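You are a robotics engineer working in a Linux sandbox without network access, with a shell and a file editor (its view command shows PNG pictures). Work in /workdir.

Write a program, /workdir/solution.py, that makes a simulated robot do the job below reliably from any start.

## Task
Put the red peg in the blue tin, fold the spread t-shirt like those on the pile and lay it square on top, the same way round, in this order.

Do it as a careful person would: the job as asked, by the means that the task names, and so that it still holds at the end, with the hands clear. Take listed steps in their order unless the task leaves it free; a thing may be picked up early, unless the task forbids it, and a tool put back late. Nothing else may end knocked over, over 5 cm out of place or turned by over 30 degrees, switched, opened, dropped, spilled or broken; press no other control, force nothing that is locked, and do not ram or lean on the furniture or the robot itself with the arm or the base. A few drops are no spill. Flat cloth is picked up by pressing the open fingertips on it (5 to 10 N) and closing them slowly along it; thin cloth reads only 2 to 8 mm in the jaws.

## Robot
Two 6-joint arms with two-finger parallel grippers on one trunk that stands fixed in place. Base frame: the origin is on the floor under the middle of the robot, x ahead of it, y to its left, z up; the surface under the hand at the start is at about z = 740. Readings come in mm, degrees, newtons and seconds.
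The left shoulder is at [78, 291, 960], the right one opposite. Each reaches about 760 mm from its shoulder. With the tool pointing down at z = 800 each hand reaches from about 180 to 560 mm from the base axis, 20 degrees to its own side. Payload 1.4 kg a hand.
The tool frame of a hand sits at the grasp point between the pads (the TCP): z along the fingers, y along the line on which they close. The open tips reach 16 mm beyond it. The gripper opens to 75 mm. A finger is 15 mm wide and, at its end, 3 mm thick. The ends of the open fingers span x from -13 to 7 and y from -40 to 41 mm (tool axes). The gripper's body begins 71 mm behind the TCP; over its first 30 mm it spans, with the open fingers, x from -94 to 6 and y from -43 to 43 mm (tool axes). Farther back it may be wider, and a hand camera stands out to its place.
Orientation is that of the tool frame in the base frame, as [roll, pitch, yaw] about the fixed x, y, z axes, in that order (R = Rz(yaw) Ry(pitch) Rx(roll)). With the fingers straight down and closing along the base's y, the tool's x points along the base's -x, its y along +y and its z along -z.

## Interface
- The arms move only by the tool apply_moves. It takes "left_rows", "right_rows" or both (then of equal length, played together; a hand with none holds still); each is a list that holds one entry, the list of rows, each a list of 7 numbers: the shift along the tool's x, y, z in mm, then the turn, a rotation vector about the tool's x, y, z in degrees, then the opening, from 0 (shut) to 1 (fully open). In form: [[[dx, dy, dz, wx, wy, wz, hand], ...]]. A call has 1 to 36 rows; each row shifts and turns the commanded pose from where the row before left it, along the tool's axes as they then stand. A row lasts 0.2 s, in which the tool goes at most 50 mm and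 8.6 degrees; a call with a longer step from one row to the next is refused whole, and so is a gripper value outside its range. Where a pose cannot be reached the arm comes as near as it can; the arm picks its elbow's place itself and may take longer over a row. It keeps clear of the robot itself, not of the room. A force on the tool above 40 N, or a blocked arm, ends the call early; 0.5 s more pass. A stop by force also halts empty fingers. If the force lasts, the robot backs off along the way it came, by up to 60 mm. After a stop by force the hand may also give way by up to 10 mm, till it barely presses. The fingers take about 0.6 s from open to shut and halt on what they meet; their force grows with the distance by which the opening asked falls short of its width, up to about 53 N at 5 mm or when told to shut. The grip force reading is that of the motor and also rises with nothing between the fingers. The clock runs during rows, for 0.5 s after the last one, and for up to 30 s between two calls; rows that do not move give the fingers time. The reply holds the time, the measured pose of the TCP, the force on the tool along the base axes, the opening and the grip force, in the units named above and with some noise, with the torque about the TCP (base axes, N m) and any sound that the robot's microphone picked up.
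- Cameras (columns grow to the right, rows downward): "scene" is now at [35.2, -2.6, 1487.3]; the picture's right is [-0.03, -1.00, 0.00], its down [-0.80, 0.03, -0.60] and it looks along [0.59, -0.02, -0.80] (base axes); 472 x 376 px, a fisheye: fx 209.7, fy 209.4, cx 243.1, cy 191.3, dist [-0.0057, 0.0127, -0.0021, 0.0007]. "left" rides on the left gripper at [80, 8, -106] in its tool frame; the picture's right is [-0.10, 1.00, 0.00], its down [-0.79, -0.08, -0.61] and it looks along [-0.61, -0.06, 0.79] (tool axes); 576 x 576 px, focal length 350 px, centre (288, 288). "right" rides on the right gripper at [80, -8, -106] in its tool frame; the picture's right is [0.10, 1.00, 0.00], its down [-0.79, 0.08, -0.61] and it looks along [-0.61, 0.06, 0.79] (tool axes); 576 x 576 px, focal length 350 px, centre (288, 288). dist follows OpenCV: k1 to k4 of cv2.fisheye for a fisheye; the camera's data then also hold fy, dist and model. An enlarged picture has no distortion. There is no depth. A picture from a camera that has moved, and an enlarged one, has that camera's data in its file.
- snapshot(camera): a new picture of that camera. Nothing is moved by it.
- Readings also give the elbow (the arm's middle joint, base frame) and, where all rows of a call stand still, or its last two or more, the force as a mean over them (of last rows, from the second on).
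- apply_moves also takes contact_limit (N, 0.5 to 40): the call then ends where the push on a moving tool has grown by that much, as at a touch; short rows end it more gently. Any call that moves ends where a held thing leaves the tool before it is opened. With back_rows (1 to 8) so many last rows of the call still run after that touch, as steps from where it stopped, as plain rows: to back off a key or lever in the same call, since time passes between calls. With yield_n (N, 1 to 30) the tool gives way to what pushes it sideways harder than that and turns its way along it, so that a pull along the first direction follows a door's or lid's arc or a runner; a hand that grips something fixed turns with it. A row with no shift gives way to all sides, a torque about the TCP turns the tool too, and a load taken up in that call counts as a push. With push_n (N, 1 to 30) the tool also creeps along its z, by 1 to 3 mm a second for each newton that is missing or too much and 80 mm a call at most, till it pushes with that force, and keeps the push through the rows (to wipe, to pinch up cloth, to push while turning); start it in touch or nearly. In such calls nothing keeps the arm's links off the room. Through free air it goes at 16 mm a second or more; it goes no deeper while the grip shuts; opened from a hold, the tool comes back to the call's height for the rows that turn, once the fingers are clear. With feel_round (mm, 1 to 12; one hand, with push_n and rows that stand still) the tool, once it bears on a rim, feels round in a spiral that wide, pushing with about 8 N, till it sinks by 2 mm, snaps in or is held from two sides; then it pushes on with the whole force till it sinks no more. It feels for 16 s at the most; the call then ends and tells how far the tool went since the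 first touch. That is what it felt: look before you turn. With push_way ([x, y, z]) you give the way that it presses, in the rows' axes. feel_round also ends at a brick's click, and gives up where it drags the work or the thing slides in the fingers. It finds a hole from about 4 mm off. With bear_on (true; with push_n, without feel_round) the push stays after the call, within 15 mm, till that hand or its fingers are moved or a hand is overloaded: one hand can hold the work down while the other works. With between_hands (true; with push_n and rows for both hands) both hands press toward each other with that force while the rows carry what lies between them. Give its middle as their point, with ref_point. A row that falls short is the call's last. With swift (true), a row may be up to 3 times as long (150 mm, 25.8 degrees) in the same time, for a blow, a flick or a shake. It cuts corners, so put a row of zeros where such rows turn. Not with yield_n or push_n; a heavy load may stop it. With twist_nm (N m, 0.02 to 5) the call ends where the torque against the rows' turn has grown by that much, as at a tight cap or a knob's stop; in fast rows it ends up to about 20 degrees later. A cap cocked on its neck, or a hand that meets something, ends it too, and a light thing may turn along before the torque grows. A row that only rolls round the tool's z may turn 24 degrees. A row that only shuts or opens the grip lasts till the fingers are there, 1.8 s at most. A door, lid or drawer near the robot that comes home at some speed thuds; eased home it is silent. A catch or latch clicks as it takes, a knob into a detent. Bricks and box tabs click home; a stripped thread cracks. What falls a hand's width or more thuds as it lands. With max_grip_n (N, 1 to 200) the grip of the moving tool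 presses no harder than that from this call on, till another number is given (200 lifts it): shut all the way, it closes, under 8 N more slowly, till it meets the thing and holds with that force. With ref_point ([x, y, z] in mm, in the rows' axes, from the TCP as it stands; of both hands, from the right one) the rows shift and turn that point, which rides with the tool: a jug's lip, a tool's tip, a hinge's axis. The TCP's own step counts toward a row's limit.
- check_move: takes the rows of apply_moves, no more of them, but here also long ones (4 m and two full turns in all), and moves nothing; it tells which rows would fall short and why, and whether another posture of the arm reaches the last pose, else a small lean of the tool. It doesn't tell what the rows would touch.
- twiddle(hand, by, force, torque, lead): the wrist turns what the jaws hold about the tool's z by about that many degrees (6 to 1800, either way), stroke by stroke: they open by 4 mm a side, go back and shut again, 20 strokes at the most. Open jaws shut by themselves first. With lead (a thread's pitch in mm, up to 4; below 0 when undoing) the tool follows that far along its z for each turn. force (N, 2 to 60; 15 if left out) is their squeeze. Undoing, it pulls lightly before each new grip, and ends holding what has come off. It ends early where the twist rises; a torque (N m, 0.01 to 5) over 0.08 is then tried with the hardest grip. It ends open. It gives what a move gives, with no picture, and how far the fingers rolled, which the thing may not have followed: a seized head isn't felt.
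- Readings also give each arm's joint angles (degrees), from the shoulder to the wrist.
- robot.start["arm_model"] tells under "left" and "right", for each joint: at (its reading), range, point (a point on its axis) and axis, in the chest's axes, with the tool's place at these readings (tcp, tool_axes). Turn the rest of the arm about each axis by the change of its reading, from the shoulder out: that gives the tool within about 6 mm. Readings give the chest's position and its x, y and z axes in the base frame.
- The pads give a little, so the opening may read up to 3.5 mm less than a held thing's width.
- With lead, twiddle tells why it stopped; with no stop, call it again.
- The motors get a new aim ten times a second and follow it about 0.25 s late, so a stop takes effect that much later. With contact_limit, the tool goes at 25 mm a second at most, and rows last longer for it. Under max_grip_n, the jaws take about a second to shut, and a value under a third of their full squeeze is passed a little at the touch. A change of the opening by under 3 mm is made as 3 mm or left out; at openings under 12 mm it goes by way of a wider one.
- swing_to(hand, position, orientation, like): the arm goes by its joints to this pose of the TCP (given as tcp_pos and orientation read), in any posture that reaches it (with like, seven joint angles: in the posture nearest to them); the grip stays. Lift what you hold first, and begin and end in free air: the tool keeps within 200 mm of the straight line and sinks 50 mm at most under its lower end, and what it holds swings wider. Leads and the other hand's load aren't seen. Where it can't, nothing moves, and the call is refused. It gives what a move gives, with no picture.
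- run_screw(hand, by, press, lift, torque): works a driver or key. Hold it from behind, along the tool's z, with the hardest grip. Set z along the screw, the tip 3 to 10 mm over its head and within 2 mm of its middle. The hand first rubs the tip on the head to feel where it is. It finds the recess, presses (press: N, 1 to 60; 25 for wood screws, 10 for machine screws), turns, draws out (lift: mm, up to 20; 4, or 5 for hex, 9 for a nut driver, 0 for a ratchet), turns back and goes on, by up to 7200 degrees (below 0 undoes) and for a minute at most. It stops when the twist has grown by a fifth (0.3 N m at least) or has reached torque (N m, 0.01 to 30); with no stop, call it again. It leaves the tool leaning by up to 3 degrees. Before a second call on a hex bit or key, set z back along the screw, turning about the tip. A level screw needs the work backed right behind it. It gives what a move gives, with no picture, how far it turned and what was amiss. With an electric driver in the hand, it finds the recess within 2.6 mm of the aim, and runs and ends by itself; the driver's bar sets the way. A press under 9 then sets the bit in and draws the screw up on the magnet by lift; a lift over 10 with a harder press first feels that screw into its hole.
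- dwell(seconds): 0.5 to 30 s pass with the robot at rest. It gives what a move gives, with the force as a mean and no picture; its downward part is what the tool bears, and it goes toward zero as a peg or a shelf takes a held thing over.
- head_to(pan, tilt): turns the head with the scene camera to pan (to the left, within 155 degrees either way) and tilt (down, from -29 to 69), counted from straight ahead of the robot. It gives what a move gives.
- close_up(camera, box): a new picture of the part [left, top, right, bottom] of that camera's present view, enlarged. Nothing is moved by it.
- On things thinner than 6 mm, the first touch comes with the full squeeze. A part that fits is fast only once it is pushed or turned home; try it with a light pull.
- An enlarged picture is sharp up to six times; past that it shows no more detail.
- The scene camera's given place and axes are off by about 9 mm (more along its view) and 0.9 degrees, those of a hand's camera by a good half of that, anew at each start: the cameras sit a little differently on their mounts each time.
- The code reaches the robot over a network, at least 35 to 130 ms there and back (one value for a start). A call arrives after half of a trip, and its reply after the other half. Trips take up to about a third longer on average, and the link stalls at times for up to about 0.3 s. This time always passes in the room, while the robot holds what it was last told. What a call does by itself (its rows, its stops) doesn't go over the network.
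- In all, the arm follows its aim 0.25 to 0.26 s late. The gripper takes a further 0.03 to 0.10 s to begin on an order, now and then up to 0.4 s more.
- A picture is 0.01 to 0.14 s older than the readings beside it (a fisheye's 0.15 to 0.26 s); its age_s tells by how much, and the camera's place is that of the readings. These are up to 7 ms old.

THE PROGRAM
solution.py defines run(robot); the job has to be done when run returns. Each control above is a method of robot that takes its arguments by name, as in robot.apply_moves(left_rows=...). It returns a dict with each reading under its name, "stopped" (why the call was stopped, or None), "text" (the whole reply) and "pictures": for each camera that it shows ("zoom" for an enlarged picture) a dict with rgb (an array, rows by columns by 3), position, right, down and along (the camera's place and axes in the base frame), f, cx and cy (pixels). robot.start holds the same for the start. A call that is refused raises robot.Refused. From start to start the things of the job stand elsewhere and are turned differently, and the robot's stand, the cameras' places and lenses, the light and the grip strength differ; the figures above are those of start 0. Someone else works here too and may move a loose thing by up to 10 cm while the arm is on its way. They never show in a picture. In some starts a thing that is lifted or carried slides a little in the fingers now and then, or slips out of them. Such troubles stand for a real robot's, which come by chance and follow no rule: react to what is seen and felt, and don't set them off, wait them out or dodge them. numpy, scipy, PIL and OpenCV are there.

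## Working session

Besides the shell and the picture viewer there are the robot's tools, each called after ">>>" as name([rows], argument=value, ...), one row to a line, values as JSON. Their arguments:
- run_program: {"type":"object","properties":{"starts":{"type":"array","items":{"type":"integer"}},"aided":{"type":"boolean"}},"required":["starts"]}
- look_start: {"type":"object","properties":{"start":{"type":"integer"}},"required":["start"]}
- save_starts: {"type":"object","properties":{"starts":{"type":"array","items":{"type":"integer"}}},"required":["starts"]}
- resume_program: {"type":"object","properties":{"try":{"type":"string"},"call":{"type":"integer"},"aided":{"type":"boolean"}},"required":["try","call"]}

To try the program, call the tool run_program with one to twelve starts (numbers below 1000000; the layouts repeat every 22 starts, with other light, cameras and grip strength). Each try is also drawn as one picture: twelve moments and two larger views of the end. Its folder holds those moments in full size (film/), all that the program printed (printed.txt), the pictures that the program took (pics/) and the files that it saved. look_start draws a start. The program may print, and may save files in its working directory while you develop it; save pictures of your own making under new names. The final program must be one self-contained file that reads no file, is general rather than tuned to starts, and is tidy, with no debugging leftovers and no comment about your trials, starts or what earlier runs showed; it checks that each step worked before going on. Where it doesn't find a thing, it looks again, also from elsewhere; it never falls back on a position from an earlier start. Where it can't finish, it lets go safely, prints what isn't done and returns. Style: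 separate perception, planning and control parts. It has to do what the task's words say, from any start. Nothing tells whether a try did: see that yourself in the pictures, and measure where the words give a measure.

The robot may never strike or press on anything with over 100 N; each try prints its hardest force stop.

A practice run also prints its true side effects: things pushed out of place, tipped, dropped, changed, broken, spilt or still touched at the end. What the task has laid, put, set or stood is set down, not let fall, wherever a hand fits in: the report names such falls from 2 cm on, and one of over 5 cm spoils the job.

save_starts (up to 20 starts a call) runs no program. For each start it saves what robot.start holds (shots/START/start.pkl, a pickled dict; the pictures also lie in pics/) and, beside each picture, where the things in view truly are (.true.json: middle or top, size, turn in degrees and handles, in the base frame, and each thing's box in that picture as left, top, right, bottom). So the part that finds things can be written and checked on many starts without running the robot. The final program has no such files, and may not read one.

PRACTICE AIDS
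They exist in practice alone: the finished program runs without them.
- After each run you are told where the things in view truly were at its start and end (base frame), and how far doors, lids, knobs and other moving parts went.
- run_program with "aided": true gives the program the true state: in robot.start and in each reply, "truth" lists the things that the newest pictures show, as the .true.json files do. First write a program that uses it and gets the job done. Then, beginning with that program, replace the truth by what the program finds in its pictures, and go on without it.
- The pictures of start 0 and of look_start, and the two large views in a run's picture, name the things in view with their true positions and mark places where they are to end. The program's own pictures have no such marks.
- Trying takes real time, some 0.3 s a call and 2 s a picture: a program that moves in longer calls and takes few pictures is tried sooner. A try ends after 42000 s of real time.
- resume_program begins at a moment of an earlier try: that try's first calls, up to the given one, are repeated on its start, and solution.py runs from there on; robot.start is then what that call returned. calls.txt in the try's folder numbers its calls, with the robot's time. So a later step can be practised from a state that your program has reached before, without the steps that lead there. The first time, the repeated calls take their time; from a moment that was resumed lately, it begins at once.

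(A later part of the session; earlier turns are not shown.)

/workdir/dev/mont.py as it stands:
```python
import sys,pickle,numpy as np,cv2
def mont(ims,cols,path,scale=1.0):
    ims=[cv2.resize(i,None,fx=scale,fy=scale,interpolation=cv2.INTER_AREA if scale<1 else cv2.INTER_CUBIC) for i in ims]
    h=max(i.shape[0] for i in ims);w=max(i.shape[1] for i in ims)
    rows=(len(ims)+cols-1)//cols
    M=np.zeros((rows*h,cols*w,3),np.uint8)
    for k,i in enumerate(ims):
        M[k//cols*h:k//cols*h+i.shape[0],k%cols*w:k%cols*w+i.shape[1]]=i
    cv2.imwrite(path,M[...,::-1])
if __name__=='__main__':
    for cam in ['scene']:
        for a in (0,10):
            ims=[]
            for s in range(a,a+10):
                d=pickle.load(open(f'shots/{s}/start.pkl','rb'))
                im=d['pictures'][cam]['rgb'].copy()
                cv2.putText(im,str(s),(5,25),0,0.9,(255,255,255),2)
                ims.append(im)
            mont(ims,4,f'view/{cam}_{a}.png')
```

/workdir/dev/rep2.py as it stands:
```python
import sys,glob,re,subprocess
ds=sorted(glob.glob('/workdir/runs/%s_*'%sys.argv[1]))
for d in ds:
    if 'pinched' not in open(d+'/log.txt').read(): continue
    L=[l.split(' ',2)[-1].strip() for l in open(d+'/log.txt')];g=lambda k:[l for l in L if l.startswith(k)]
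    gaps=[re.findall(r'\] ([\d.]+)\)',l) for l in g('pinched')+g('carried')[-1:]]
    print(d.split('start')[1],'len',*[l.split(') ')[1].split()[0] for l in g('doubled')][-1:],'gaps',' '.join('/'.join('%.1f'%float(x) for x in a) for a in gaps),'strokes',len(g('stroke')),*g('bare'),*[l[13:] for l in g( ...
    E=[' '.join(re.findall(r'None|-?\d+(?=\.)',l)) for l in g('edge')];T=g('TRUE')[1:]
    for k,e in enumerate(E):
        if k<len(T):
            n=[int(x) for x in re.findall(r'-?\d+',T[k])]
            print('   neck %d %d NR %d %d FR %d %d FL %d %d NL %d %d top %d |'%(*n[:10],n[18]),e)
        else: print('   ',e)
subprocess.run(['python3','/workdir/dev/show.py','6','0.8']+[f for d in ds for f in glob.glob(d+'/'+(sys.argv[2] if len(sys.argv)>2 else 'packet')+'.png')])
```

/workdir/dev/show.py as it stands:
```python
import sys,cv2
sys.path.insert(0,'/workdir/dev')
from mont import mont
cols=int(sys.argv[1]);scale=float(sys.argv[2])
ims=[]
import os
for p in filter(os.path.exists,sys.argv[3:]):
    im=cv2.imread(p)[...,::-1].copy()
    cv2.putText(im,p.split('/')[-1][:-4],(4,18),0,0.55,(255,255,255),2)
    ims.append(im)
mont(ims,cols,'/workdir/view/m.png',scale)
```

>>> run_program(starts=[396,397,398,399,400,401,407,408,409,410,411,412], aided=true)

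```text
start 396: the program ran to its end; ended at 404 s after 251 calls; force stops 0; side effects: none; picture: runs/033_start396/film.png
truly, at the start (base frame, mm): red peg middle [444.0, 122.0, 748.0], turned 6.0 degrees; blue tin inside top [420.0, 232.0, 744.0], turned -24.0 degrees; yellow t-shirt middle [501.0, -139.0, 742.0], its own corners (two of the hem, then the upper outer ends) [[253.0, 2.0, 742.0], [288.0, -329.0, 742.0], [642.0, -378.0, 743.0], [589.0, 124.0, 743.0]], the middle of its top edge [703.0, -118.0, 742.0], 100% lying open; blue tin middle [420.0, 232.0, 763.0], turned -114.0 degrees
truly, at the end (base frame, mm): red peg middle [418.0, 230.0, 752.0], turned -10.0 degrees; blue tin inside top [420.0, 232.0, 744.0], turned -24.0 degrees; yellow t-shirt middle [377.0, -518.0, 793.0], its own corners (two of the hem, then the upper outer ends) [[489.0, -499.0, 783.0], [442.0, -522.0, 783.0], [377.0, -473.0, 782.0], [414.0, -543.0, 796.0]], the middle of its top edge [490.0, -533.0, 784.0], 29% lying open; blue tin middle [420.0, 232.0, 763.0], turned -114.0 degrees; folded yellow t-shirt middle [405.0, -517.0, 771.0], turned -93.0 degrees; folded yellow t-shirt middle [415.0, -523.0, 750.0], turned -94.0 degrees

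start 397: the program ran to its end; ended at 451 s after 280 calls; force stops 0; side effects: none; picture: runs/033_start397/film.png
truly, at the start (base frame, mm): red peg middle [498.0, 79.0, 748.0], turned -12.0 degrees; blue tin inside top [555.0, 174.0, 744.0], turned -8.0 degrees; yellow t-shirt middle [501.0, -189.0, 742.0], its own corners (two of the hem, then the upper outer ends) [[253.0, -48.0, 742.0], [288.0, -379.0, 742.0], [642.0, -428.0, 743.0], [589.0, 74.0, 743.0]], the middle of its top edge [703.0, -168.0, 742.0], 100% lying open; blue tin middle [555.0, 174.0, 763.0], turned -98.0 degrees
truly, at the end (base frame, mm): red peg middle [553.0, 171.0, 752.0], turned -11.0 degrees; blue tin inside top [555.0, 174.0, 744.0], turned -8.0 degrees; yellow t-shirt middle [448.0, -564.0, 790.0], its own corners (two of the hem, then the upper outer ends) [[531.0, -478.0, 783.0], [527.0, -551.0, 783.0], [421.0, -523.0, 783.0], [479.0, -565.0, 788.0]], the middle of its top edge [565.0, -553.0, 785.0], 30% lying open; folded yellow t-shirt middle [471.0, -562.0, 771.0], turned -71.0 degrees; blue tin middle [555.0, 174.0, 763.0], turned -98.0 degrees; folded yellow t-shirt middle [481.0, -554.0, 750.0], turned -74.0 degrees; medium clay pot middle [360.0, 710.0, 1141.0], turned 0.0 degrees

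start 398: the program ran to its end; ended at 392 s after 250 calls; force stops 0; side effects: none; picture: runs/033_start398/film.png
truly, at the start (base frame, mm): red peg middle [343.0, 83.0, 748.0], turned -46.0 degrees; yellow t-shirt middle [501.0, -139.0, 742.0], its own corners (two of the hem, then the upper outer ends) [[253.0, 2.0, 742.0], [288.0, -329.0, 742.0], [642.0, -378.0, 743.0], [589.0, 124.0, 743.0]], the middle of its top edge [703.0, -118.0, 742.0], 100% lying open; blue tin middle [581.0, 235.0, 763.0], turned -71.0 degrees
truly, at the end (base frame, mm): red peg middle [575.0, 234.0, 752.0], turned -8.0 degrees; blue tin inside top [580.0, 234.0, 744.0], turned 19.0 degrees; yellow t-shirt middle [434.0, -491.0, 792.0], its own corners (two of the hem, then the upper outer ends) [[541.0, -493.0, 783.0], [499.0, -559.0, 783.0], [450.0, -460.0, 783.0], [450.0, -519.0, 796.0]], the middle of its top edge [538.0, -533.0, 786.0], 29% lying open; folded yellow t-shirt middle [450.0, -495.0, 771.0], turned -110.0 degrees; folded yellow t-shirt middle [458.0, -499.0, 750.0], turned -111.0 degrees; blue tin middle [580.0, 234.0, 763.0], turned -71.0 degrees

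start 399: the program ran to its end; ended at 402 s after 252 calls; force stops 0; side effects: none; picture: runs/033_start399/film.png
truly, at the start (base frame, mm): red peg middle [303.0, 119.0, 748.0], turned -51.0 degrees; blue tin inside top [471.0, 271.0, 744.0], turned 35.0 degrees; yellow t-shirt middle [451.0, -139.0, 742.0], its own corners (two of the hem, then the upper outer ends) [[203.0, 2.0, 742.0], [238.0, -329.0, 742.0], [592.0, -378.0, 743.0], [539.0, 124.0, 743.0]], the middle of its top edge [653.0, -118.0, 742.0], 100% lying open; blue tin middle [471.0, 271.0, 763.0], turned -55.0 degrees
truly, at the end (base frame, mm): red peg middle [469.0, 270.0, 752.0], turned -2.0 degrees; blue tin inside top [471.0, 271.0, 744.0], turned 35.0 degrees; yellow t-shirt middle [313.0, -519.0, 791.0], its own corners (two of the hem, then the upper outer ends) [[424.0, -476.0, 783.0], [387.0, -525.0, 783.0], [322.0, -478.0, 783.0], [334.0, -554.0, 791.0]], the middle of its top edge [430.0, -523.0, 785.0], 31% lying open; folded yellow t-shirt middle [333.0, -514.0, 771.0], turned -91.0 degrees; blue tin middle [471.0, 271.0, 763.0], turned -55.0 degrees; folded yellow t-shirt middle [344.0, -519.0, 750.0], turned -93.0 degrees

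start 400: the program ran to its end; ended at 433 s after 270 calls; force stops 0; side effects: none; picture: runs/033_start400/film.png
truly, at the start (base frame, mm): red peg middle [450.0, 71.0, 748.0], turned -23.0 degrees; blue tin inside top [514.0, 177.0, 744.0], turned -10.0 degrees; yellow t-shirt middle [551.0, -189.0, 742.0], its own corners (two of the hem, then the upper outer ends) [[303.0, -48.0, 742.0], [338.0, -379.0, 742.0], [692.0, -428.0, 743.0], [639.0, 74.0, 743.0]], the middle of its top edge [753.0, -168.0, 742.0], 100% lying open; blue tin middle [514.0, 177.0, 763.0], turned -100.0 degrees; folded yellow t-shirt middle [475.0, -556.0, 771.0], turned -94.0 degrees; folded yellow t-shirt middle [485.0, -568.0, 750.0], turned -96.0 degrees
truly, at the end (base frame, mm): red peg middle [515.0, 176.0, 752.0], turned -10.0 degrees; blue tin inside top [514.0, 177.0, 744.0], turned -10.0 degrees; yellow t-shirt middle [462.0, -560.0, 792.0], its own corners (two of the hem, then the upper outer ends) [[565.0, -540.0, 783.0], [532.0, -572.0, 783.0], [478.0, -512.0, 783.0], [486.0, -598.0, 792.0]], the middle of its top edge [573.0, -569.0, 783.0], 29% lying open; blue tin middle [514.0, 177.0, 763.0], turned -100.0 degrees; folded yellow t-shirt middle [475.0, -552.0, 771.0], turned -97.0 degrees; folded yellow t-shirt middle [485.0, -563.0, 750.0], turned -99.0 degrees; medium clay pot middle [410.0, 710.0, 1141.0], turned 0.0 degrees

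start 401: the program ran to its end; ended at 433 s after 254 calls; force stops 0; side effects: none; picture: runs/033_start401/film.png
truly, at the start (base frame, mm): red peg middle [451.0, 90.0, 748.0], turned -19.0 degrees; blue tin inside top [450.0, 221.0, 744.0], turned 25.0 degrees; yellow t-shirt middle [501.0, -189.0, 742.0], its own corners (two of the hem, then the upper outer ends) [[253.0, -48.0, 742.0], [288.0, -379.0, 742.0], [642.0, -428.0, 743.0], [589.0, 74.0, 743.0]], the middle of its top edge [703.0, -168.0, 742.0], 100% lying open; blue tin middle [450.0, 221.0, 763.0], turned -65.0 degrees; folded yellow t-shirt middle [462.0, -558.0, 771.0], turned -102.0 degrees; folded yellow t-shirt middle [470.0, -571.0, 750.0], turned -105.0 degrees
truly, at the end (base frame, mm): red peg middle [453.0, 222.0, 752.0], turned -13.0 degrees; blue tin inside top [450.0, 221.0, 744.0], turned 25.0 degrees; yellow t-shirt middle [445.0, -552.0, 793.0], its own corners (two of the hem, then the upper outer ends) [[546.0, -544.0, 783.0], [515.0, -568.0, 783.0], [462.0, -509.0, 783.0], [459.0, -591.0, 791.0]], the middle of its top edge [558.0, -581.0, 783.0], 29% lying open; blue tin middle [450.0, 221.0, 763.0], turned -65.0 degrees; folded yellow t-shirt middle [460.0, -555.0, 771.0], turned -103.0 degrees; folded yellow t-shirt middle [469.0, -563.0, 750.0], turned -104.0 degrees; medium clay pot middle [360.0, 710.0, 1141.0], turned 0.0 degrees

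start 407: the program ran to its end; ended at 422 s after 264 calls; force stops 0; side effects: none; picture: runs/033_start407/film.png
truly, at the start (base frame, mm): red peg middle [443.0, -4.0, 748.0], turned 4.0 degrees; blue tin inside top [513.0, 126.0, 744.0], turned -59.0 degrees; yellow t-shirt middle [551.0, -239.0, 742.0], its own corners (two of the hem, then the upper outer ends) [[303.0, -98.0, 742.0], [338.0, -429.0, 742.0], [692.0, -478.0, 743.0], [639.0, 24.0, 743.0]], the middle of its top edge [753.0, -218.0, 742.0], 100% lying open; blue tin middle [513.0, 126.0, 763.0], turned -149.0 degrees; folded yellow t-shirt middle [469.0, -583.0, 771.0], turned -112.0 degrees
truly, at the end (base frame, mm): red peg middle [512.0, 125.0, 752.0], turned -21.0 degrees; blue tin inside top [513.0, 126.0, 744.0], turned -59.0 degrees; yellow t-shirt middle [443.0, -581.0, 791.0], its own corners (two of the hem, then the upper outer ends) [[560.0, -592.0, 783.0], [478.0, -607.0, 783.0], [455.0, -556.0, 783.0], [459.0, -622.0, 792.0]], the middle of its top edge [551.0, -632.0, 784.0], 31% lying open; medium clay pot middle [410.0, 660.0, 1141.0], turned 0.0 degrees; blue tin middle [513.0, 126.0, 763.0], turned -149.0 degrees; folded yellow t-shirt middle [470.0, -586.0, 771.0], turned -113.0 degrees; folded yellow t-shirt middle [476.0, -591.0, 750.0], turned -114.0 degrees

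start 408: the program ran to its end; ended at 414 s after 261 calls; force stops 0; side effects: none; picture: runs/033_start408/film.png
truly, at the start (base frame, mm): red peg middle [360.0, 55.0, 748.0], turned -1.0 degrees; blue tin inside top [499.0, 167.0, 744.0], turned 11.0 degrees; yellow t-shirt middle [501.0, -189.0, 742.0], its own corners (two of the hem, then the upper outer ends) [[253.0, -48.0, 742.0], [288.0, -379.0, 742.0], [642.0, -428.0, 743.0], [589.0, 74.0, 743.0]], the middle of its top edge [703.0, -168.0, 742.0], 100% lying open; blue tin middle [499.0, 167.0, 763.0], turned -79.0 degrees
truly, at the end (base frame, mm): red peg middle [498.0, 166.0, 752.0], turned -15.0 degrees; blue tin inside top [499.0, 167.0, 744.0], turned 11.0 degrees; yellow t-shirt middle [479.0, -562.0, 792.0], its own corners (two of the hem, then the upper outer ends) [[607.0, -543.0, 783.0], [541.0, -605.0, 783.0], [495.0, -533.0, 783.0], [499.0, -593.0, 791.0]], the middle of its top edge [584.0, -610.0, 784.0], 31% lying open; blue tin middle [499.0, 167.0, 763.0], turned -79.0 degrees; folded yellow t-shirt middle [489.0, -560.0, 771.0], turned -113.0 degrees; medium clay pot middle [360.0, 710.0, 1141.0], turned 0.0 degrees; folded yellow t-shirt middle [496.0, -561.0, 750.0], turned -115.0 degrees

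start 409: the program ran to its end; ended at 419 s after 254 calls; force stops 0; side effects: none; picture: runs/033_start409/film.png
truly, at the start (base frame, mm): red peg middle [329.0, 74.0, 748.0], turned 1.0 degrees; blue tin inside top [595.0, 268.0, 744.0], turned -19.0 degrees; yellow t-shirt middle [501.0, -139.0, 742.0], its own corners (two of the hem, then the upper outer ends) [[253.0, 2.0, 742.0], [288.0, -329.0, 742.0], [642.0, -378.0, 743.0], [589.0, 124.0, 743.0]], the middle of its top edge [703.0, -118.0, 742.0], 100% lying open; blue tin middle [595.0, 268.0, 763.0], turned -109.0 degrees
truly, at the end (base frame, mm): red peg middle [596.0, 267.0, 752.0], turned -6.0 degrees; blue tin inside top [595.0, 268.0, 744.0], turned -19.0 degrees; yellow t-shirt middle [411.0, -507.0, 791.0], its own corners (two of the hem, then the upper outer ends) [[508.0, -485.0, 786.0], [460.0, -515.0, 783.0], [409.0, -467.0, 783.0], [442.0, -547.0, 791.0]], the middle of its top edge [523.0, -544.0, 784.0], 30% lying open; folded yellow t-shirt middle [438.0, -518.0, 771.0], turned -108.0 degrees; folded yellow t-shirt middle [446.0, -522.0, 750.0], turned -108.0 degrees; blue tin middle [595.0, 268.0, 763.0], turned -109.0 degrees

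start 410: the program ran to its end; ended at 393 s after 249 calls; force stops 0; side effects: none; picture: runs/033_start410/film.png
truly, at the start (base frame, mm): red peg middle [369.0, 2.0, 748.0], turned 13.0 degrees; blue tin inside top [546.0, 196.0, 744.0], turned 10.0 degrees; yellow t-shirt middle [551.0, -189.0, 742.0], its own corners (two of the hem, then the upper outer ends) [[303.0, -48.0, 742.0], [338.0, -379.0, 742.0], [692.0, -428.0, 743.0], [639.0, 74.0, 743.0]], the middle of its top edge [753.0, -168.0, 742.0], 100% lying open; blue tin middle [546.0, 196.0, 763.0], turned -80.0 degrees
truly, at the end (base frame, mm): red peg middle [544.0, 196.0, 752.0], turned -13.0 degrees; blue tin inside top [546.0, 196.0, 744.0], turned 10.0 degrees; yellow t-shirt middle [432.0, -552.0, 791.0], its own corners (two of the hem, then the upper outer ends) [[534.0, -495.0, 783.0], [510.0, -561.0, 783.0], [444.0, -510.0, 783.0], [468.0, -578.0, 791.0]], the middle of its top edge [548.0, -537.0, 784.0], 30% lying open; folded yellow t-shirt middle [447.0, -544.0, 771.0], turned -83.0 degrees; folded yellow t-shirt middle [460.0, -540.0, 750.0], turned -84.0 degrees; blue tin middle [546.0, 196.0, 763.0], turned -80.0 degrees; medium clay pot middle [410.0, 710.0, 1141.0], turned 0.0 degrees

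start 411: the program ran to its end; ended at 423 s after 261 calls; force stops 0; side effects: none; picture: runs/033_start411/film.png
truly, at the start (base frame, mm): red peg middle [462.0, 66.0, 748.0], turned -31.0 degrees; blue tin inside top [515.0, 171.0, 744.0], turned -1.0 degrees; yellow t-shirt middle [551.0, -189.0, 742.0], its own corners (two of the hem, then the upper outer ends) [[303.0, -48.0, 742.0], [338.0, -379.0, 742.0], [692.0, -428.0, 743.0], [639.0, 74.0, 743.0]], the middle of its top edge [753.0, -168.0, 742.0], 100% lying open; blue tin middle [515.0, 171.0, 763.0], turned -91.0 degrees
truly, at the end (base frame, mm): red peg middle [513.0, 171.0, 752.0], turned -13.0 degrees; blue tin inside top [515.0, 171.0, 744.0], turned -1.0 degrees; yellow t-shirt middle [482.0, -587.0, 793.0], its own corners (two of the hem, then the upper outer ends) [[580.0, -569.0, 783.0], [550.0, -595.0, 784.0], [509.0, -544.0, 783.0], [500.0, -625.0, 791.0]], the middle of its top edge [601.0, -585.0, 783.0], 30% lying open; blue tin middle [515.0, 171.0, 763.0], turned -91.0 degrees; folded yellow t-shirt middle [499.0, -583.0, 771.0], turned -91.0 degrees; medium clay pot middle [410.0, 710.0, 1141.0], turned 0.0 degrees; folded yellow t-shirt middle [509.0, -587.0, 750.0], turned -92.0 degrees

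start 412: the program ran to its end; ended at 430 s after 258 calls; force stops 0; side effects: none; picture: runs/033_start412/film.png
truly, at the start (base frame, mm): red peg middle [341.0, 29.0, 748.0], turned -34.0 degrees; blue tin inside top [567.0, 178.0, 744.0], turned 15.0 degrees; yellow t-shirt middle [501.0, -189.0, 742.0], its own corners (two of the hem, then the upper outer ends) [[253.0, -48.0, 742.0], [288.0, -379.0, 742.0], [642.0, -428.0, 743.0], [589.0, 74.0, 743.0]], the middle of its top edge [703.0, -168.0, 742.0], 100% lying open; blue tin middle [567.0, 178.0, 763.0], turned -75.0 degrees
truly, at the end (base frame, mm): red peg middle [558.0, 177.0, 752.0], turned -17.0 degrees; blue tin inside top [564.0, 179.0, 744.0], turned 15.0 degrees; yellow t-shirt middle [512.0, -588.0, 793.0], its own corners (two of the hem, then the upper outer ends) [[561.0, -522.0, 784.0], [583.0, -572.0, 786.0], [537.0, -535.0, 783.0], [558.0, -596.0, 792.0]], the middle of its top edge [622.0, -531.0, 783.0], 32% lying open; blue tin middle [564.0, 179.0, 763.0], turned -75.0 degrees; medium clay pot middle [360.0, 710.0, 1141.0], turned 0.0 degrees; folded yellow t-shirt middle [524.0, -577.0, 771.0], turned -61.0 degrees; folded yellow t-shirt middle [532.0, -580.0, 750.0], turned -60.0 degrees
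```

```bash
cd /workdir; python3 dev/rep2.py 033 packet; cp view/m.png view/m1.png;  python3 dev/show.py 9 0.55 $(for d in runs/033_*; do ls $d/held*.png | head -3; done)
```

```text
396 len 225.9 gaps 3.1/2.9 3.4/6.5 3.1/6.1 strokes 6 bare 88.0 off [-8.6  2.9] -8.5 0.95
   neck 84 -14 NR -127 -84 FR 71 -101 FL 83 69 NL -117 78 top 839 | 12 16 18 17 20 20
   neck 83 -14 NR -137 -88 FR 75 -94 FL 82 69 NL -116 79 top 824 | 14 15 15 12 15 16
   neck 83 -15 NR -134 -94 FR 69 -101 FL 92 55 NL -116 78 top 823 | 20 21 21 13 19 20
   neck 87 -9 NR -133 -91 FR 71 -98 FL 83 85 NL -110 87 top 824 | 17 18 18 10 16 16
   neck 86 -10 NR -134 -91 FR 70 -100 FL 85 88 NL -107 91 top 819 | 17 18 19 9 17 18
397 len 232.1 gaps 2.2/3.1 7.6/7.0 7.6 7.3/6.7 strokes 7 bare 88.0 bare 88.0 off [-11.6  -1.6] -10.0 0.96 TROUBLE fold_sides Trouble('a move ended early: stopped in row 5 (left hand): the held thi
   neck -11 158 NR 107 191 FR 132 361 FL -198 349 NL -184 183 top 776 | 22 23 23 22 24 25
   neck 87 -20 NR -132 -91 FR 79 -98 FL 82 71 NL -110 93 top 832 | 16 16 17 15 21 22
   neck 81 -32 NR -139 -84 FR 71 -100 FL 82 71 NL -111 92 top 832 | 18 23 24 18 19 21
   neck 87 -22 NR -130 -95 FR 82 -92 FL 81 71 NL -110 93 top 832 | 18 21 21 18 19 20
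   neck 91 -22 NR -129 -90 FR 83 -93 FL 86 96 NL -99 117 top 815 | 19 20 21 17 19 21
398 len 227.3 gaps 2.2/2.5 6.1/7.2 3.2/4.7 strokes 6 bare 88.0 off [-1.8  1.5] -9.0 0.94
   neck 96 -15 NR -121 -78 FR 81 -105 FL 111 38 NL -112 77 top 825 | 15 21 25 25 28 29
   neck 95 -12 NR -125 -98 FR 82 -101 FL 111 42 NL -112 78 top 822 | 26 28 28 23 26 27
   neck 95 -15 NR -122 -97 FR 80 -103 FL 110 39 NL -115 74 top 822 | 25 27 27 24 28 28
   neck 96 -3 NR -122 -90 FR 76 -99 FL 87 89 NL -107 83 top 823 | 20 22 23 18 21 22
   neck 95 -4 NR -122 -92 FR 75 -100 FL 89 94 NL -105 86 top 815 | 21 22 23 19 22 23
399 len 223.4 gaps 3.1/3.3 4.4/5.1 4.0/4.4 strokes 6 bare 88.0 off [-1.4 -3.9] -5.0 0.97
   neck 90 -16 NR -126 -100 FR 81 -105 FL 85 66 NL -113 77 top 823 | 28 29 30 23 29 30
   neck 91 -13 NR -113 -101 FR 87 -92 FL 86 65 NL -114 76 top 818 | 17 19 21 12 13 13
   neck 90 -12 NR -121 -109 FR 86 -102 FL 85 64 NL -114 78 top 815 | 25 26 26 22 22 23
   neck 96 -7 NR -120 -103 FR 87 -96 FL 86 86 NL -109 88 top 812 | 23 23 23 18 20 21
   neck 96 -7 NR -119 -104 FR 87 -98 FL 88 91 NL -110 89 top 811 | 24 24 24 19 21 22
400 len 230.0 gaps 3.1/3.1 6.8/6.5 4.0/6.2 strokes 9 bare 89.0 off [  8. -12.] 0.50 0.94
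   neck 99 -14 NR -100 -79 FR 91 -104 FL 112 37 NL -114 75 top 846 | -1 1 7 17 19 22
   neck 98 -16 NR -113 -86 FR 91 -105 FL 113 37 NL -115 77 top 833 | 16 23 25 24 25 25
   neck 101 -11 NR -107 -96 FR 88 -93 FL 113 42 NL -115 75 top 834 | 22 31 32 13 17 22
   neck 99 -3 NR -105 -96 FR 90 -95 FL 85 91 NL -111 84 top 833 | 20 31 32 14 17 22
   neck 98 -5 NR -105 -100 FR 91 -95 FL 88 93 NL -111 84 top 820 | 26 32 33 15 19 23
401 len 234.0 gaps 2.2/3.0 6.3/5.2 6.7/6.7 3.7/6.3 strokes 6 bare 88.0 off [ 1.9 -3.9] -2.00 0.95
   neck 97 -16 NR -111 -84 FR 89 -101 FL 109 37 NL -113 79 top 831 | 20 22 27 23 25 26
   neck 94 -16 NR -118 -73 FR 85 -96 FL 108 35 NL -113 79 top 835 | 13 15 16 18 19 20
   neck 95 -12 NR -114 -82 FR 96 -89 FL 107 39 NL -113 80 top 827 | 19 19 25 16 19 20
   neck 98 -1 NR -112 -80 FR 93 -90 FL 87 92 NL -111 93 top 827 | 16 17 25 12 16 18
   neck 101 -4 NR -120 -75 FR 94 -94 FL 88 92 NL -111 94 top 816 | 16 17 24 13 17 19
407 len 228.3 gaps 3.2/2.2 6.5/6.8 3.8/6.1 strokes 8 bare 89.0 off [-9.   0.9] -6.5 0.95
   neck 92 -10 NR -96 -117 FR 80 -110 FL 85 68 NL -116 79 top 827 | 25 37 43 28 32 33
   neck 91 -9 NR -109 -82 FR 81 -97 FL 82 73 NL -117 78 top 835 | 14 15 28 16 17 17
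   neck 88 -12 NR -134 -113 FR 69 -108 FL 94 56 NL -117 78 top 819 | 30 31 37 11 27 31
   neck 92 -10 NR -133 -109 FR 70 -106 FL 86 86 NL -104 99 top 816 | 27 29 33 12 27 30
   neck 92 -11 NR -134 -108 FR 69 -107 FL 87 87 NL -111 96 top 809 | 28 30 34 13 28 31
408 len 232.1 gaps 2.2/3.5 5.0/6.0 3.8/5.0 strokes 8 bare 90.0 off [ 3.7 -2.4] -4.0 0.94
   neck 89 -11 NR -109 -114 FR 83 -108 FL 89 73 NL -120 81 top 825 | 38 40 42 35 36 38
   neck 89 -16 NR -102 -112 FR 76 -114 FL 82 76 NL -124 79 top 824 | 30 35 47 35 37 38
   neck 93 -14 NR -91 -116 FR 88 -102 FL 85 77 NL -122 79 top 824 | 31 40 48 33 34 35
   neck 106 -6 NR -94 -111 FR 90 -106 FL 94 90 NL -101 94 top 822 | 29 39 46 29 30 30
   neck 107 -8 NR -90 -112 FR 90 -106 FL 97 92 NL -100 96 top 818 | 32 40 46 31 32 33
409 len 225.2 gaps 3.1/3.1 6.3/6.6 6.6/7.0 5.9/6.6 strokes 6 bare 89.0 off [-5.5  4.6] -5.5 0.97
   neck 85 -3 NR -122 -96 FR 75 -91 FL 102 50 NL -122 83 top 824 | 17 18 19 9 15 16
   neck 77 -6 NR -140 -83 FR 59 -95 FL 86 63 NL -121 82 top 824 | 12 13 14 -5 15 16
   neck 84 -2 NR -137 -89 FR 70 -91 FL 102 50 NL -118 79 top 825 | 23 24 24 1 16 18
   neck 89 3 NR -137 -87 FR 75 -87 FL 82 98 NL -116 98 top 815 | 20 21 21 2 11 15
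   neck 88 2 NR -135 -89 FR 75 -89 FL 83 101 NL -114 100 top 810 | 21 23 24 1 13 16
410 len 229.0 gaps 2.5/3.1 6.7/6.8 5.8/6.5 strokes 6 bare 90.0 off [ 0.6 -4.1] -4.0 0.93
   neck 97 -11 NR -94 -87 FR 85 -109 FL 114 41 NL -112 84 top 831 | 8 21 24 28 28 29
   neck 94 -12 NR -105 -84 FR 85 -107 FL 110 40 NL -114 83 top 843 | 11 16 21 24 25 27
   neck 97 -10 NR -116 -99 FR 87 -106 FL 112 41 NL -114 80 top 828 | 25 29 30 26 28 28
   neck 101 -4 NR -116 -98 FR 87 -104 FL 81 91 NL -108 94 top 823 | 22 24 25 22 23 23
   neck 100 -5 NR -116 -100 FR 86 -104 FL 82 100 NL -107 96 top 811 | 26 28 28 25 25 26
411 len 232.5 gaps 2.9/3.1 4.3/7.2 3.0/4.2 strokes 8 bare 88.0 off [ 2.9 -4. ] -2.50 0.92
   neck 97 -1 NR -98 -79 FR 93 -101 FL 106 46 NL -118 76 top 843 | 2 14 25 27 29 30
   neck 95 -2 NR -121 -84 FR 95 -93 FL 106 46 NL -119 76 top 826 | 20 21 21 16 17 18
   neck 95 1 NR -126 -89 FR 93 -101 FL 108 50 NL -119 77 top 825 | 28 28 29 22 25 28
   neck 101 1 NR -119 -91 FR 94 -100 FL 90 88 NL -107 90 top 819 | 25 27 27 22 24 25
   neck 101 0 NR -118 -92 FR 94 -101 FL 85 96 NL -114 85 top 812 | 24 26 27 22 24 26
412 len 236.4 gaps 1.9/2.7 4.9/6.8 3.8/6.5 strokes 7 bare 88.0 off [ 3.7 -3.3] -3.5 0.90
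   neck 100 -14 NR -130 -58 FR 85 -124 FL 102 16 NL -120 82 top 839 | 14 20 26 36 41 44
   neck 100 -17 NR -131 -53 FR 95 -106 FL 71 61 NL -119 81 top 839 | 1 9 15 24 28 31
   neck 100 -11 NR -126 -79 FR 91 -113 FL 104 25 NL -122 81 top 836 | 23 26 28 31 34 36
   neck 108 -8 NR -123 -76 FR 97 -109 FL 88 94 NL -114 92 top 823 | 18 21 24 29 32 33
   neck 108 -8 NR -120 -81 FR 97 -110 FL 93 89 NL -115 94 top 816 | 19 22 24 30 32 33
```

View /workdir/view/m1.png

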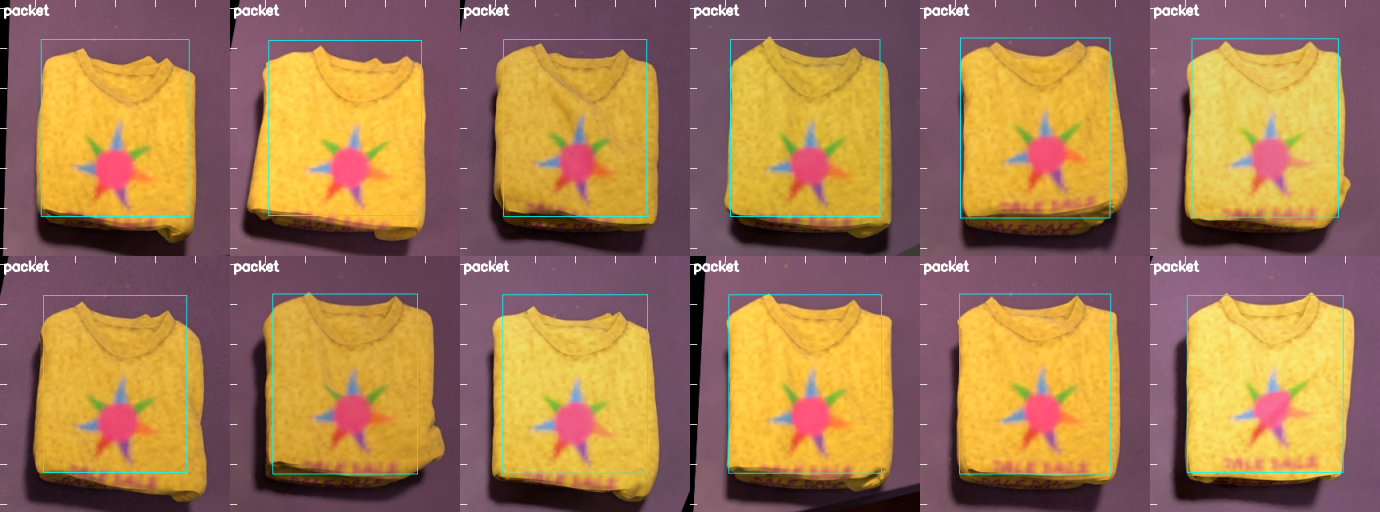

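View /workdir/view/m.png

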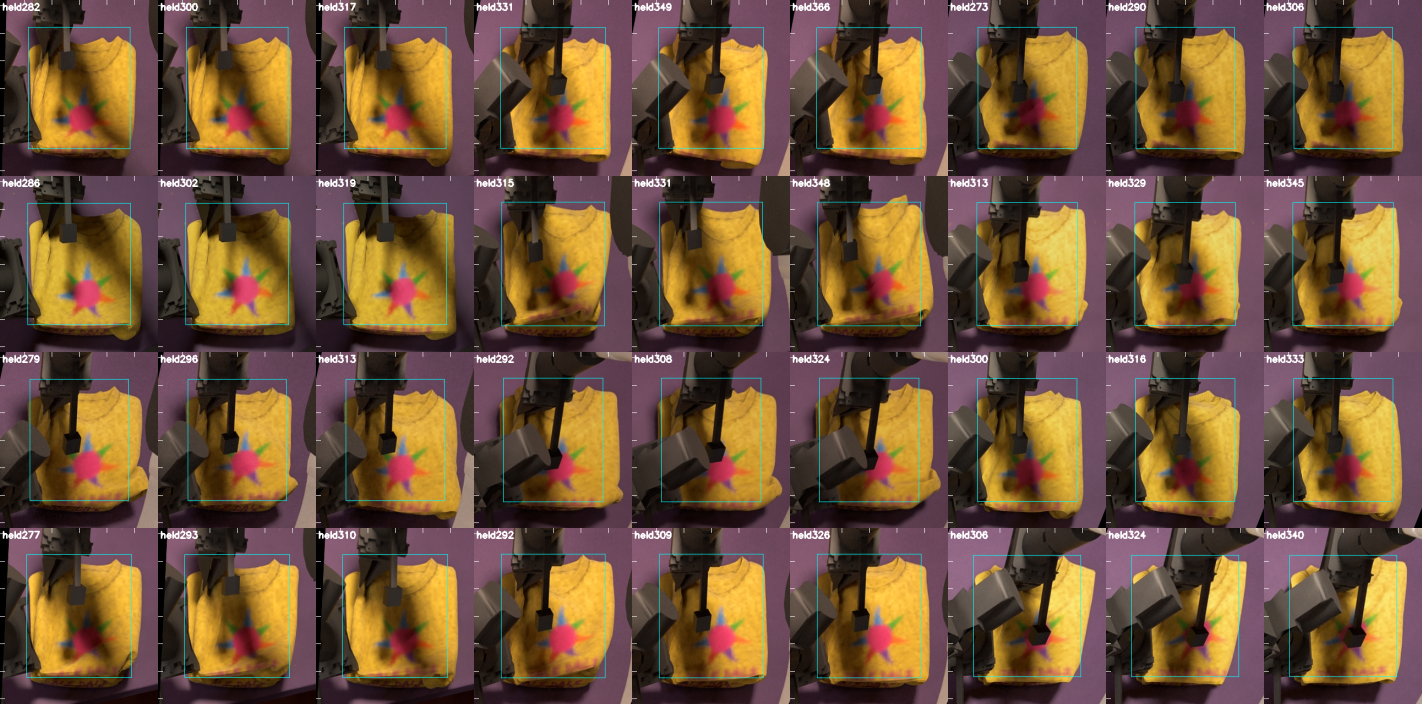

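```bash
cd /workdir; cut -c1-200 runs/033_start397/log.txt | grep -A18 "checkpoint fetchpile" | tail -14; grep -n -B6 -A2 "held thing" runs/033_start397/calls.log | cut -c1-300; for s in 401 409; do echo == $s; grep -E "pressed|pinched" runs/033_start$s/log.txt | tail -n +3 | cut -c1-200; done; grep -l "held thing" runs/*/calls.log; sed -n '/^def right_edges/,/^def /p' dev/src/20_perception.py;  sed -n '/^def lower_edge/,/^def /p' dev/src/20_perception.py
```

```text
t=246.3 w=571 bare 88.0
t=259.2 w=590 motif [0. 0.] 0.00 0.95
t=260.6 w=601 pressed {l:([ 4.5 -3.1 12.1] 5.6) r:([ 1.3  3.2 11.2] 6.6)}
t=263.5 w=650 STOP {l:([536.8  17.8 744.5] (0.50 0.10 1.80)) r:([ 534.8 -116.3  744.3] (1.10 0.60 2.20))}
t=272.5 w=738 TROUBLE fold_sides Trouble('a move ended early: stopped in row 5 (left hand): the held thing left the tool; the commanded pose is now the measured one')
t=276.1 w=743 motif [0. 0.] 0.00 0.93
t=276.1 w=744 TRUE neck (-11 158) NR FR FL NL ((107 191) (132 361) (-198 349) (-184 183)) own ((107 191) (-170 174) (-224 252) (137 296)) 776 0.50
t=276.1 w=745 motif [10. 15.] 0.50 0.96
t=276.1 w=745 doubled ([443.7  47.7] -89.0) 232.1 (69.0 73.0)
t=276.1 w=745 bare 88.0
t=290.5 w=781 motif [0. 0.] 0.00 0.95
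t=292.1 w=800 pressed {l:([ 1.4 -3.9 11.5] 6.1) r:([ 1.4  3.8 11.4] 8.0)}
t=300.6 w=1044 pinched {l:([-0.5 -4.3 -0.2] 7.6) r:([-0.7  4.4  1.2] 7.0)}
t=301.8 w=1085 pressed {l:([ 1.1 -6.6 13.9] 7.2)}
168-apply_moves t=252.6 dt=6.3 real=4 rows=[23] right joints allow a turn about the tool's z of: [10.0, -60.0]
169-apply_moves t=257.2 dt=4.6 real=3 rows=[20] left joints allow a turn about the tool's z of: [50.0, -70.0]
170-apply_moves t=258.4 dt=1.2 real=4 rows=[2, 2] left joints allow a turn about the tool's z of: [50.0, -190.0] | right joints allow a turn about the tool's z of: [10.0, -230.0]
171-apply_moves t=259.2 dt=0.8 real=6 rows=[1] right joints allow a turn about the tool's z of: [10.0, -220.0]
172-close_up t=259.2 dt=0.0 real=1 rows=[] 3.77 times; it has an f, cx and cy of its own
173-apply_moves t=260.6 dt=1.4 real=12 rows=[3, 3] left joints allow a turn about the tool's z of: [50.0, -190.0] | right joints allow a turn about the tool's z of: [10.0, -230.0]
174:apply_moves t=263.5 dt=2.9 real=48 rows=[12, 12] left joints allow a turn about the tool's z of: [50.0, -190.0] | right joints allow a turn about the tool's z of: [10.0, -230.0] | stopped in row 5 (left hand): the held thing left the tool; the commanded pose is now the measured one
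175-apply_moves t=264.8 dt=1.3 real=22 rows=[1, 1] left joints allow a turn about the tool's z of: [50.0, -180.0] | right joints allow a turn about the tool's z of: [10.0, -220.0]
176-apply_moves t=266.0 dt=1.2 real=25 rows=[3, 3] left joints allow a turn about the tool's z of: [50.0, -180.0] | right joints allow a turn about the tool's z of: [10.0, -220.0]
== 401
t=251.4 w=657 pressed {l:([ 3.3 -2.2 13.4] 6.8) r:([ 2.6  5.  16.6] 7.0)}
t=260.6 w=873 pinched {l:([-1.8 -2.2 -0.5] 6.3) r:([-0.6  1.4 -2.8] 5.2)}
t=261.8 w=905 pressed {l:([ 4.2 -4.  15.5] 5.9) r:([ 6.   5.5 19.5] 6.9)}
t=285.8 w=1478 pressed {l:([-1.2 -1.  -1.3] -0.90) r:([2.6 0.7 0.6] -2.00)}
t=287.2 w=1496 pressed {l:([ 2.3 -1.7 15.3] 7.7) r:([ 4.4  4.9 19.3] 7.6)}
t=295.2 w=1687 pinched {l:([ 0.9 -2.1  0.3] 6.7) r:([ 0.   1.5 -1.1] 6.7)}
== 409
t=249.3 w=605 pressed {l:([ 1.  -1.3 11.8] 8.0) r:([ 0.1  2.7 14. ] 8.8)}
t=258.4 w=856 pinched {l:([ 1.8 -1.5 -3.7] 6.3) r:([-1.9  2.4  1.4] 6.6)}
t=259.6 w=889 pressed {l:([ 5.8 -4.  15. ] 9.6) r:([ 3.1  3.9 17.8] 5.6)}
t=273.4 w=1250 pressed {l:([ 2.  -1.3 -4.5] -2.90) r:([-1.   0.2 -3.1] -2.10)}
t=274.7 w=1279 pressed {l:([ 3.  -2.  14.8] 9.0) r:([ 0.7  3.6 16. ] 7.7)}
t=282.9 w=1517 pinched {l:([ 1.3 -2.8 -0.9] 6.6) r:([0.6 2.1 0.5] 7.0)}
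runs/024_start277/calls.log
runs/032_start389/calls.log
runs/033_start397/calls.log
def right_edges(view, slab):
    """How far right of a slab's middle line cloth ends, all along its lower and its upper half.

    Places where the cloth does not border on the bare table are left out.
    """
    half = 170
    cloth, table = (view.from_above(mask, slab.frame.moved(slab.length / 2), slab.top, half, 1)[:, :half] > 0.5
                    for mask in (view.cloth, grown(view.table, 9)))
    first, rows = np.argmax(cloth, 1), np.arange(len(cloth))
    seen = cloth.any(1) & table[rows, first] & (abs(abs(rows - half) / slab.length - 0.25) < 0.16)
    return [half - first[seen & part] for part in (rows < half, rows > half)]


def measure_slab(view, motif, top):
def lower_edge(view, motif, z, across):
    """How far the cloth reaches below the print in the frame motif, at these distances from it."""
    half = 130
    cloth = view.from_above(view.cloth, motif, z, half, 1) > 0.5
    below = cloth[half::-1, np.int32(across) + half]
    return np.median(np.argmin(below, 0))


def right_edges(view, slab):
```

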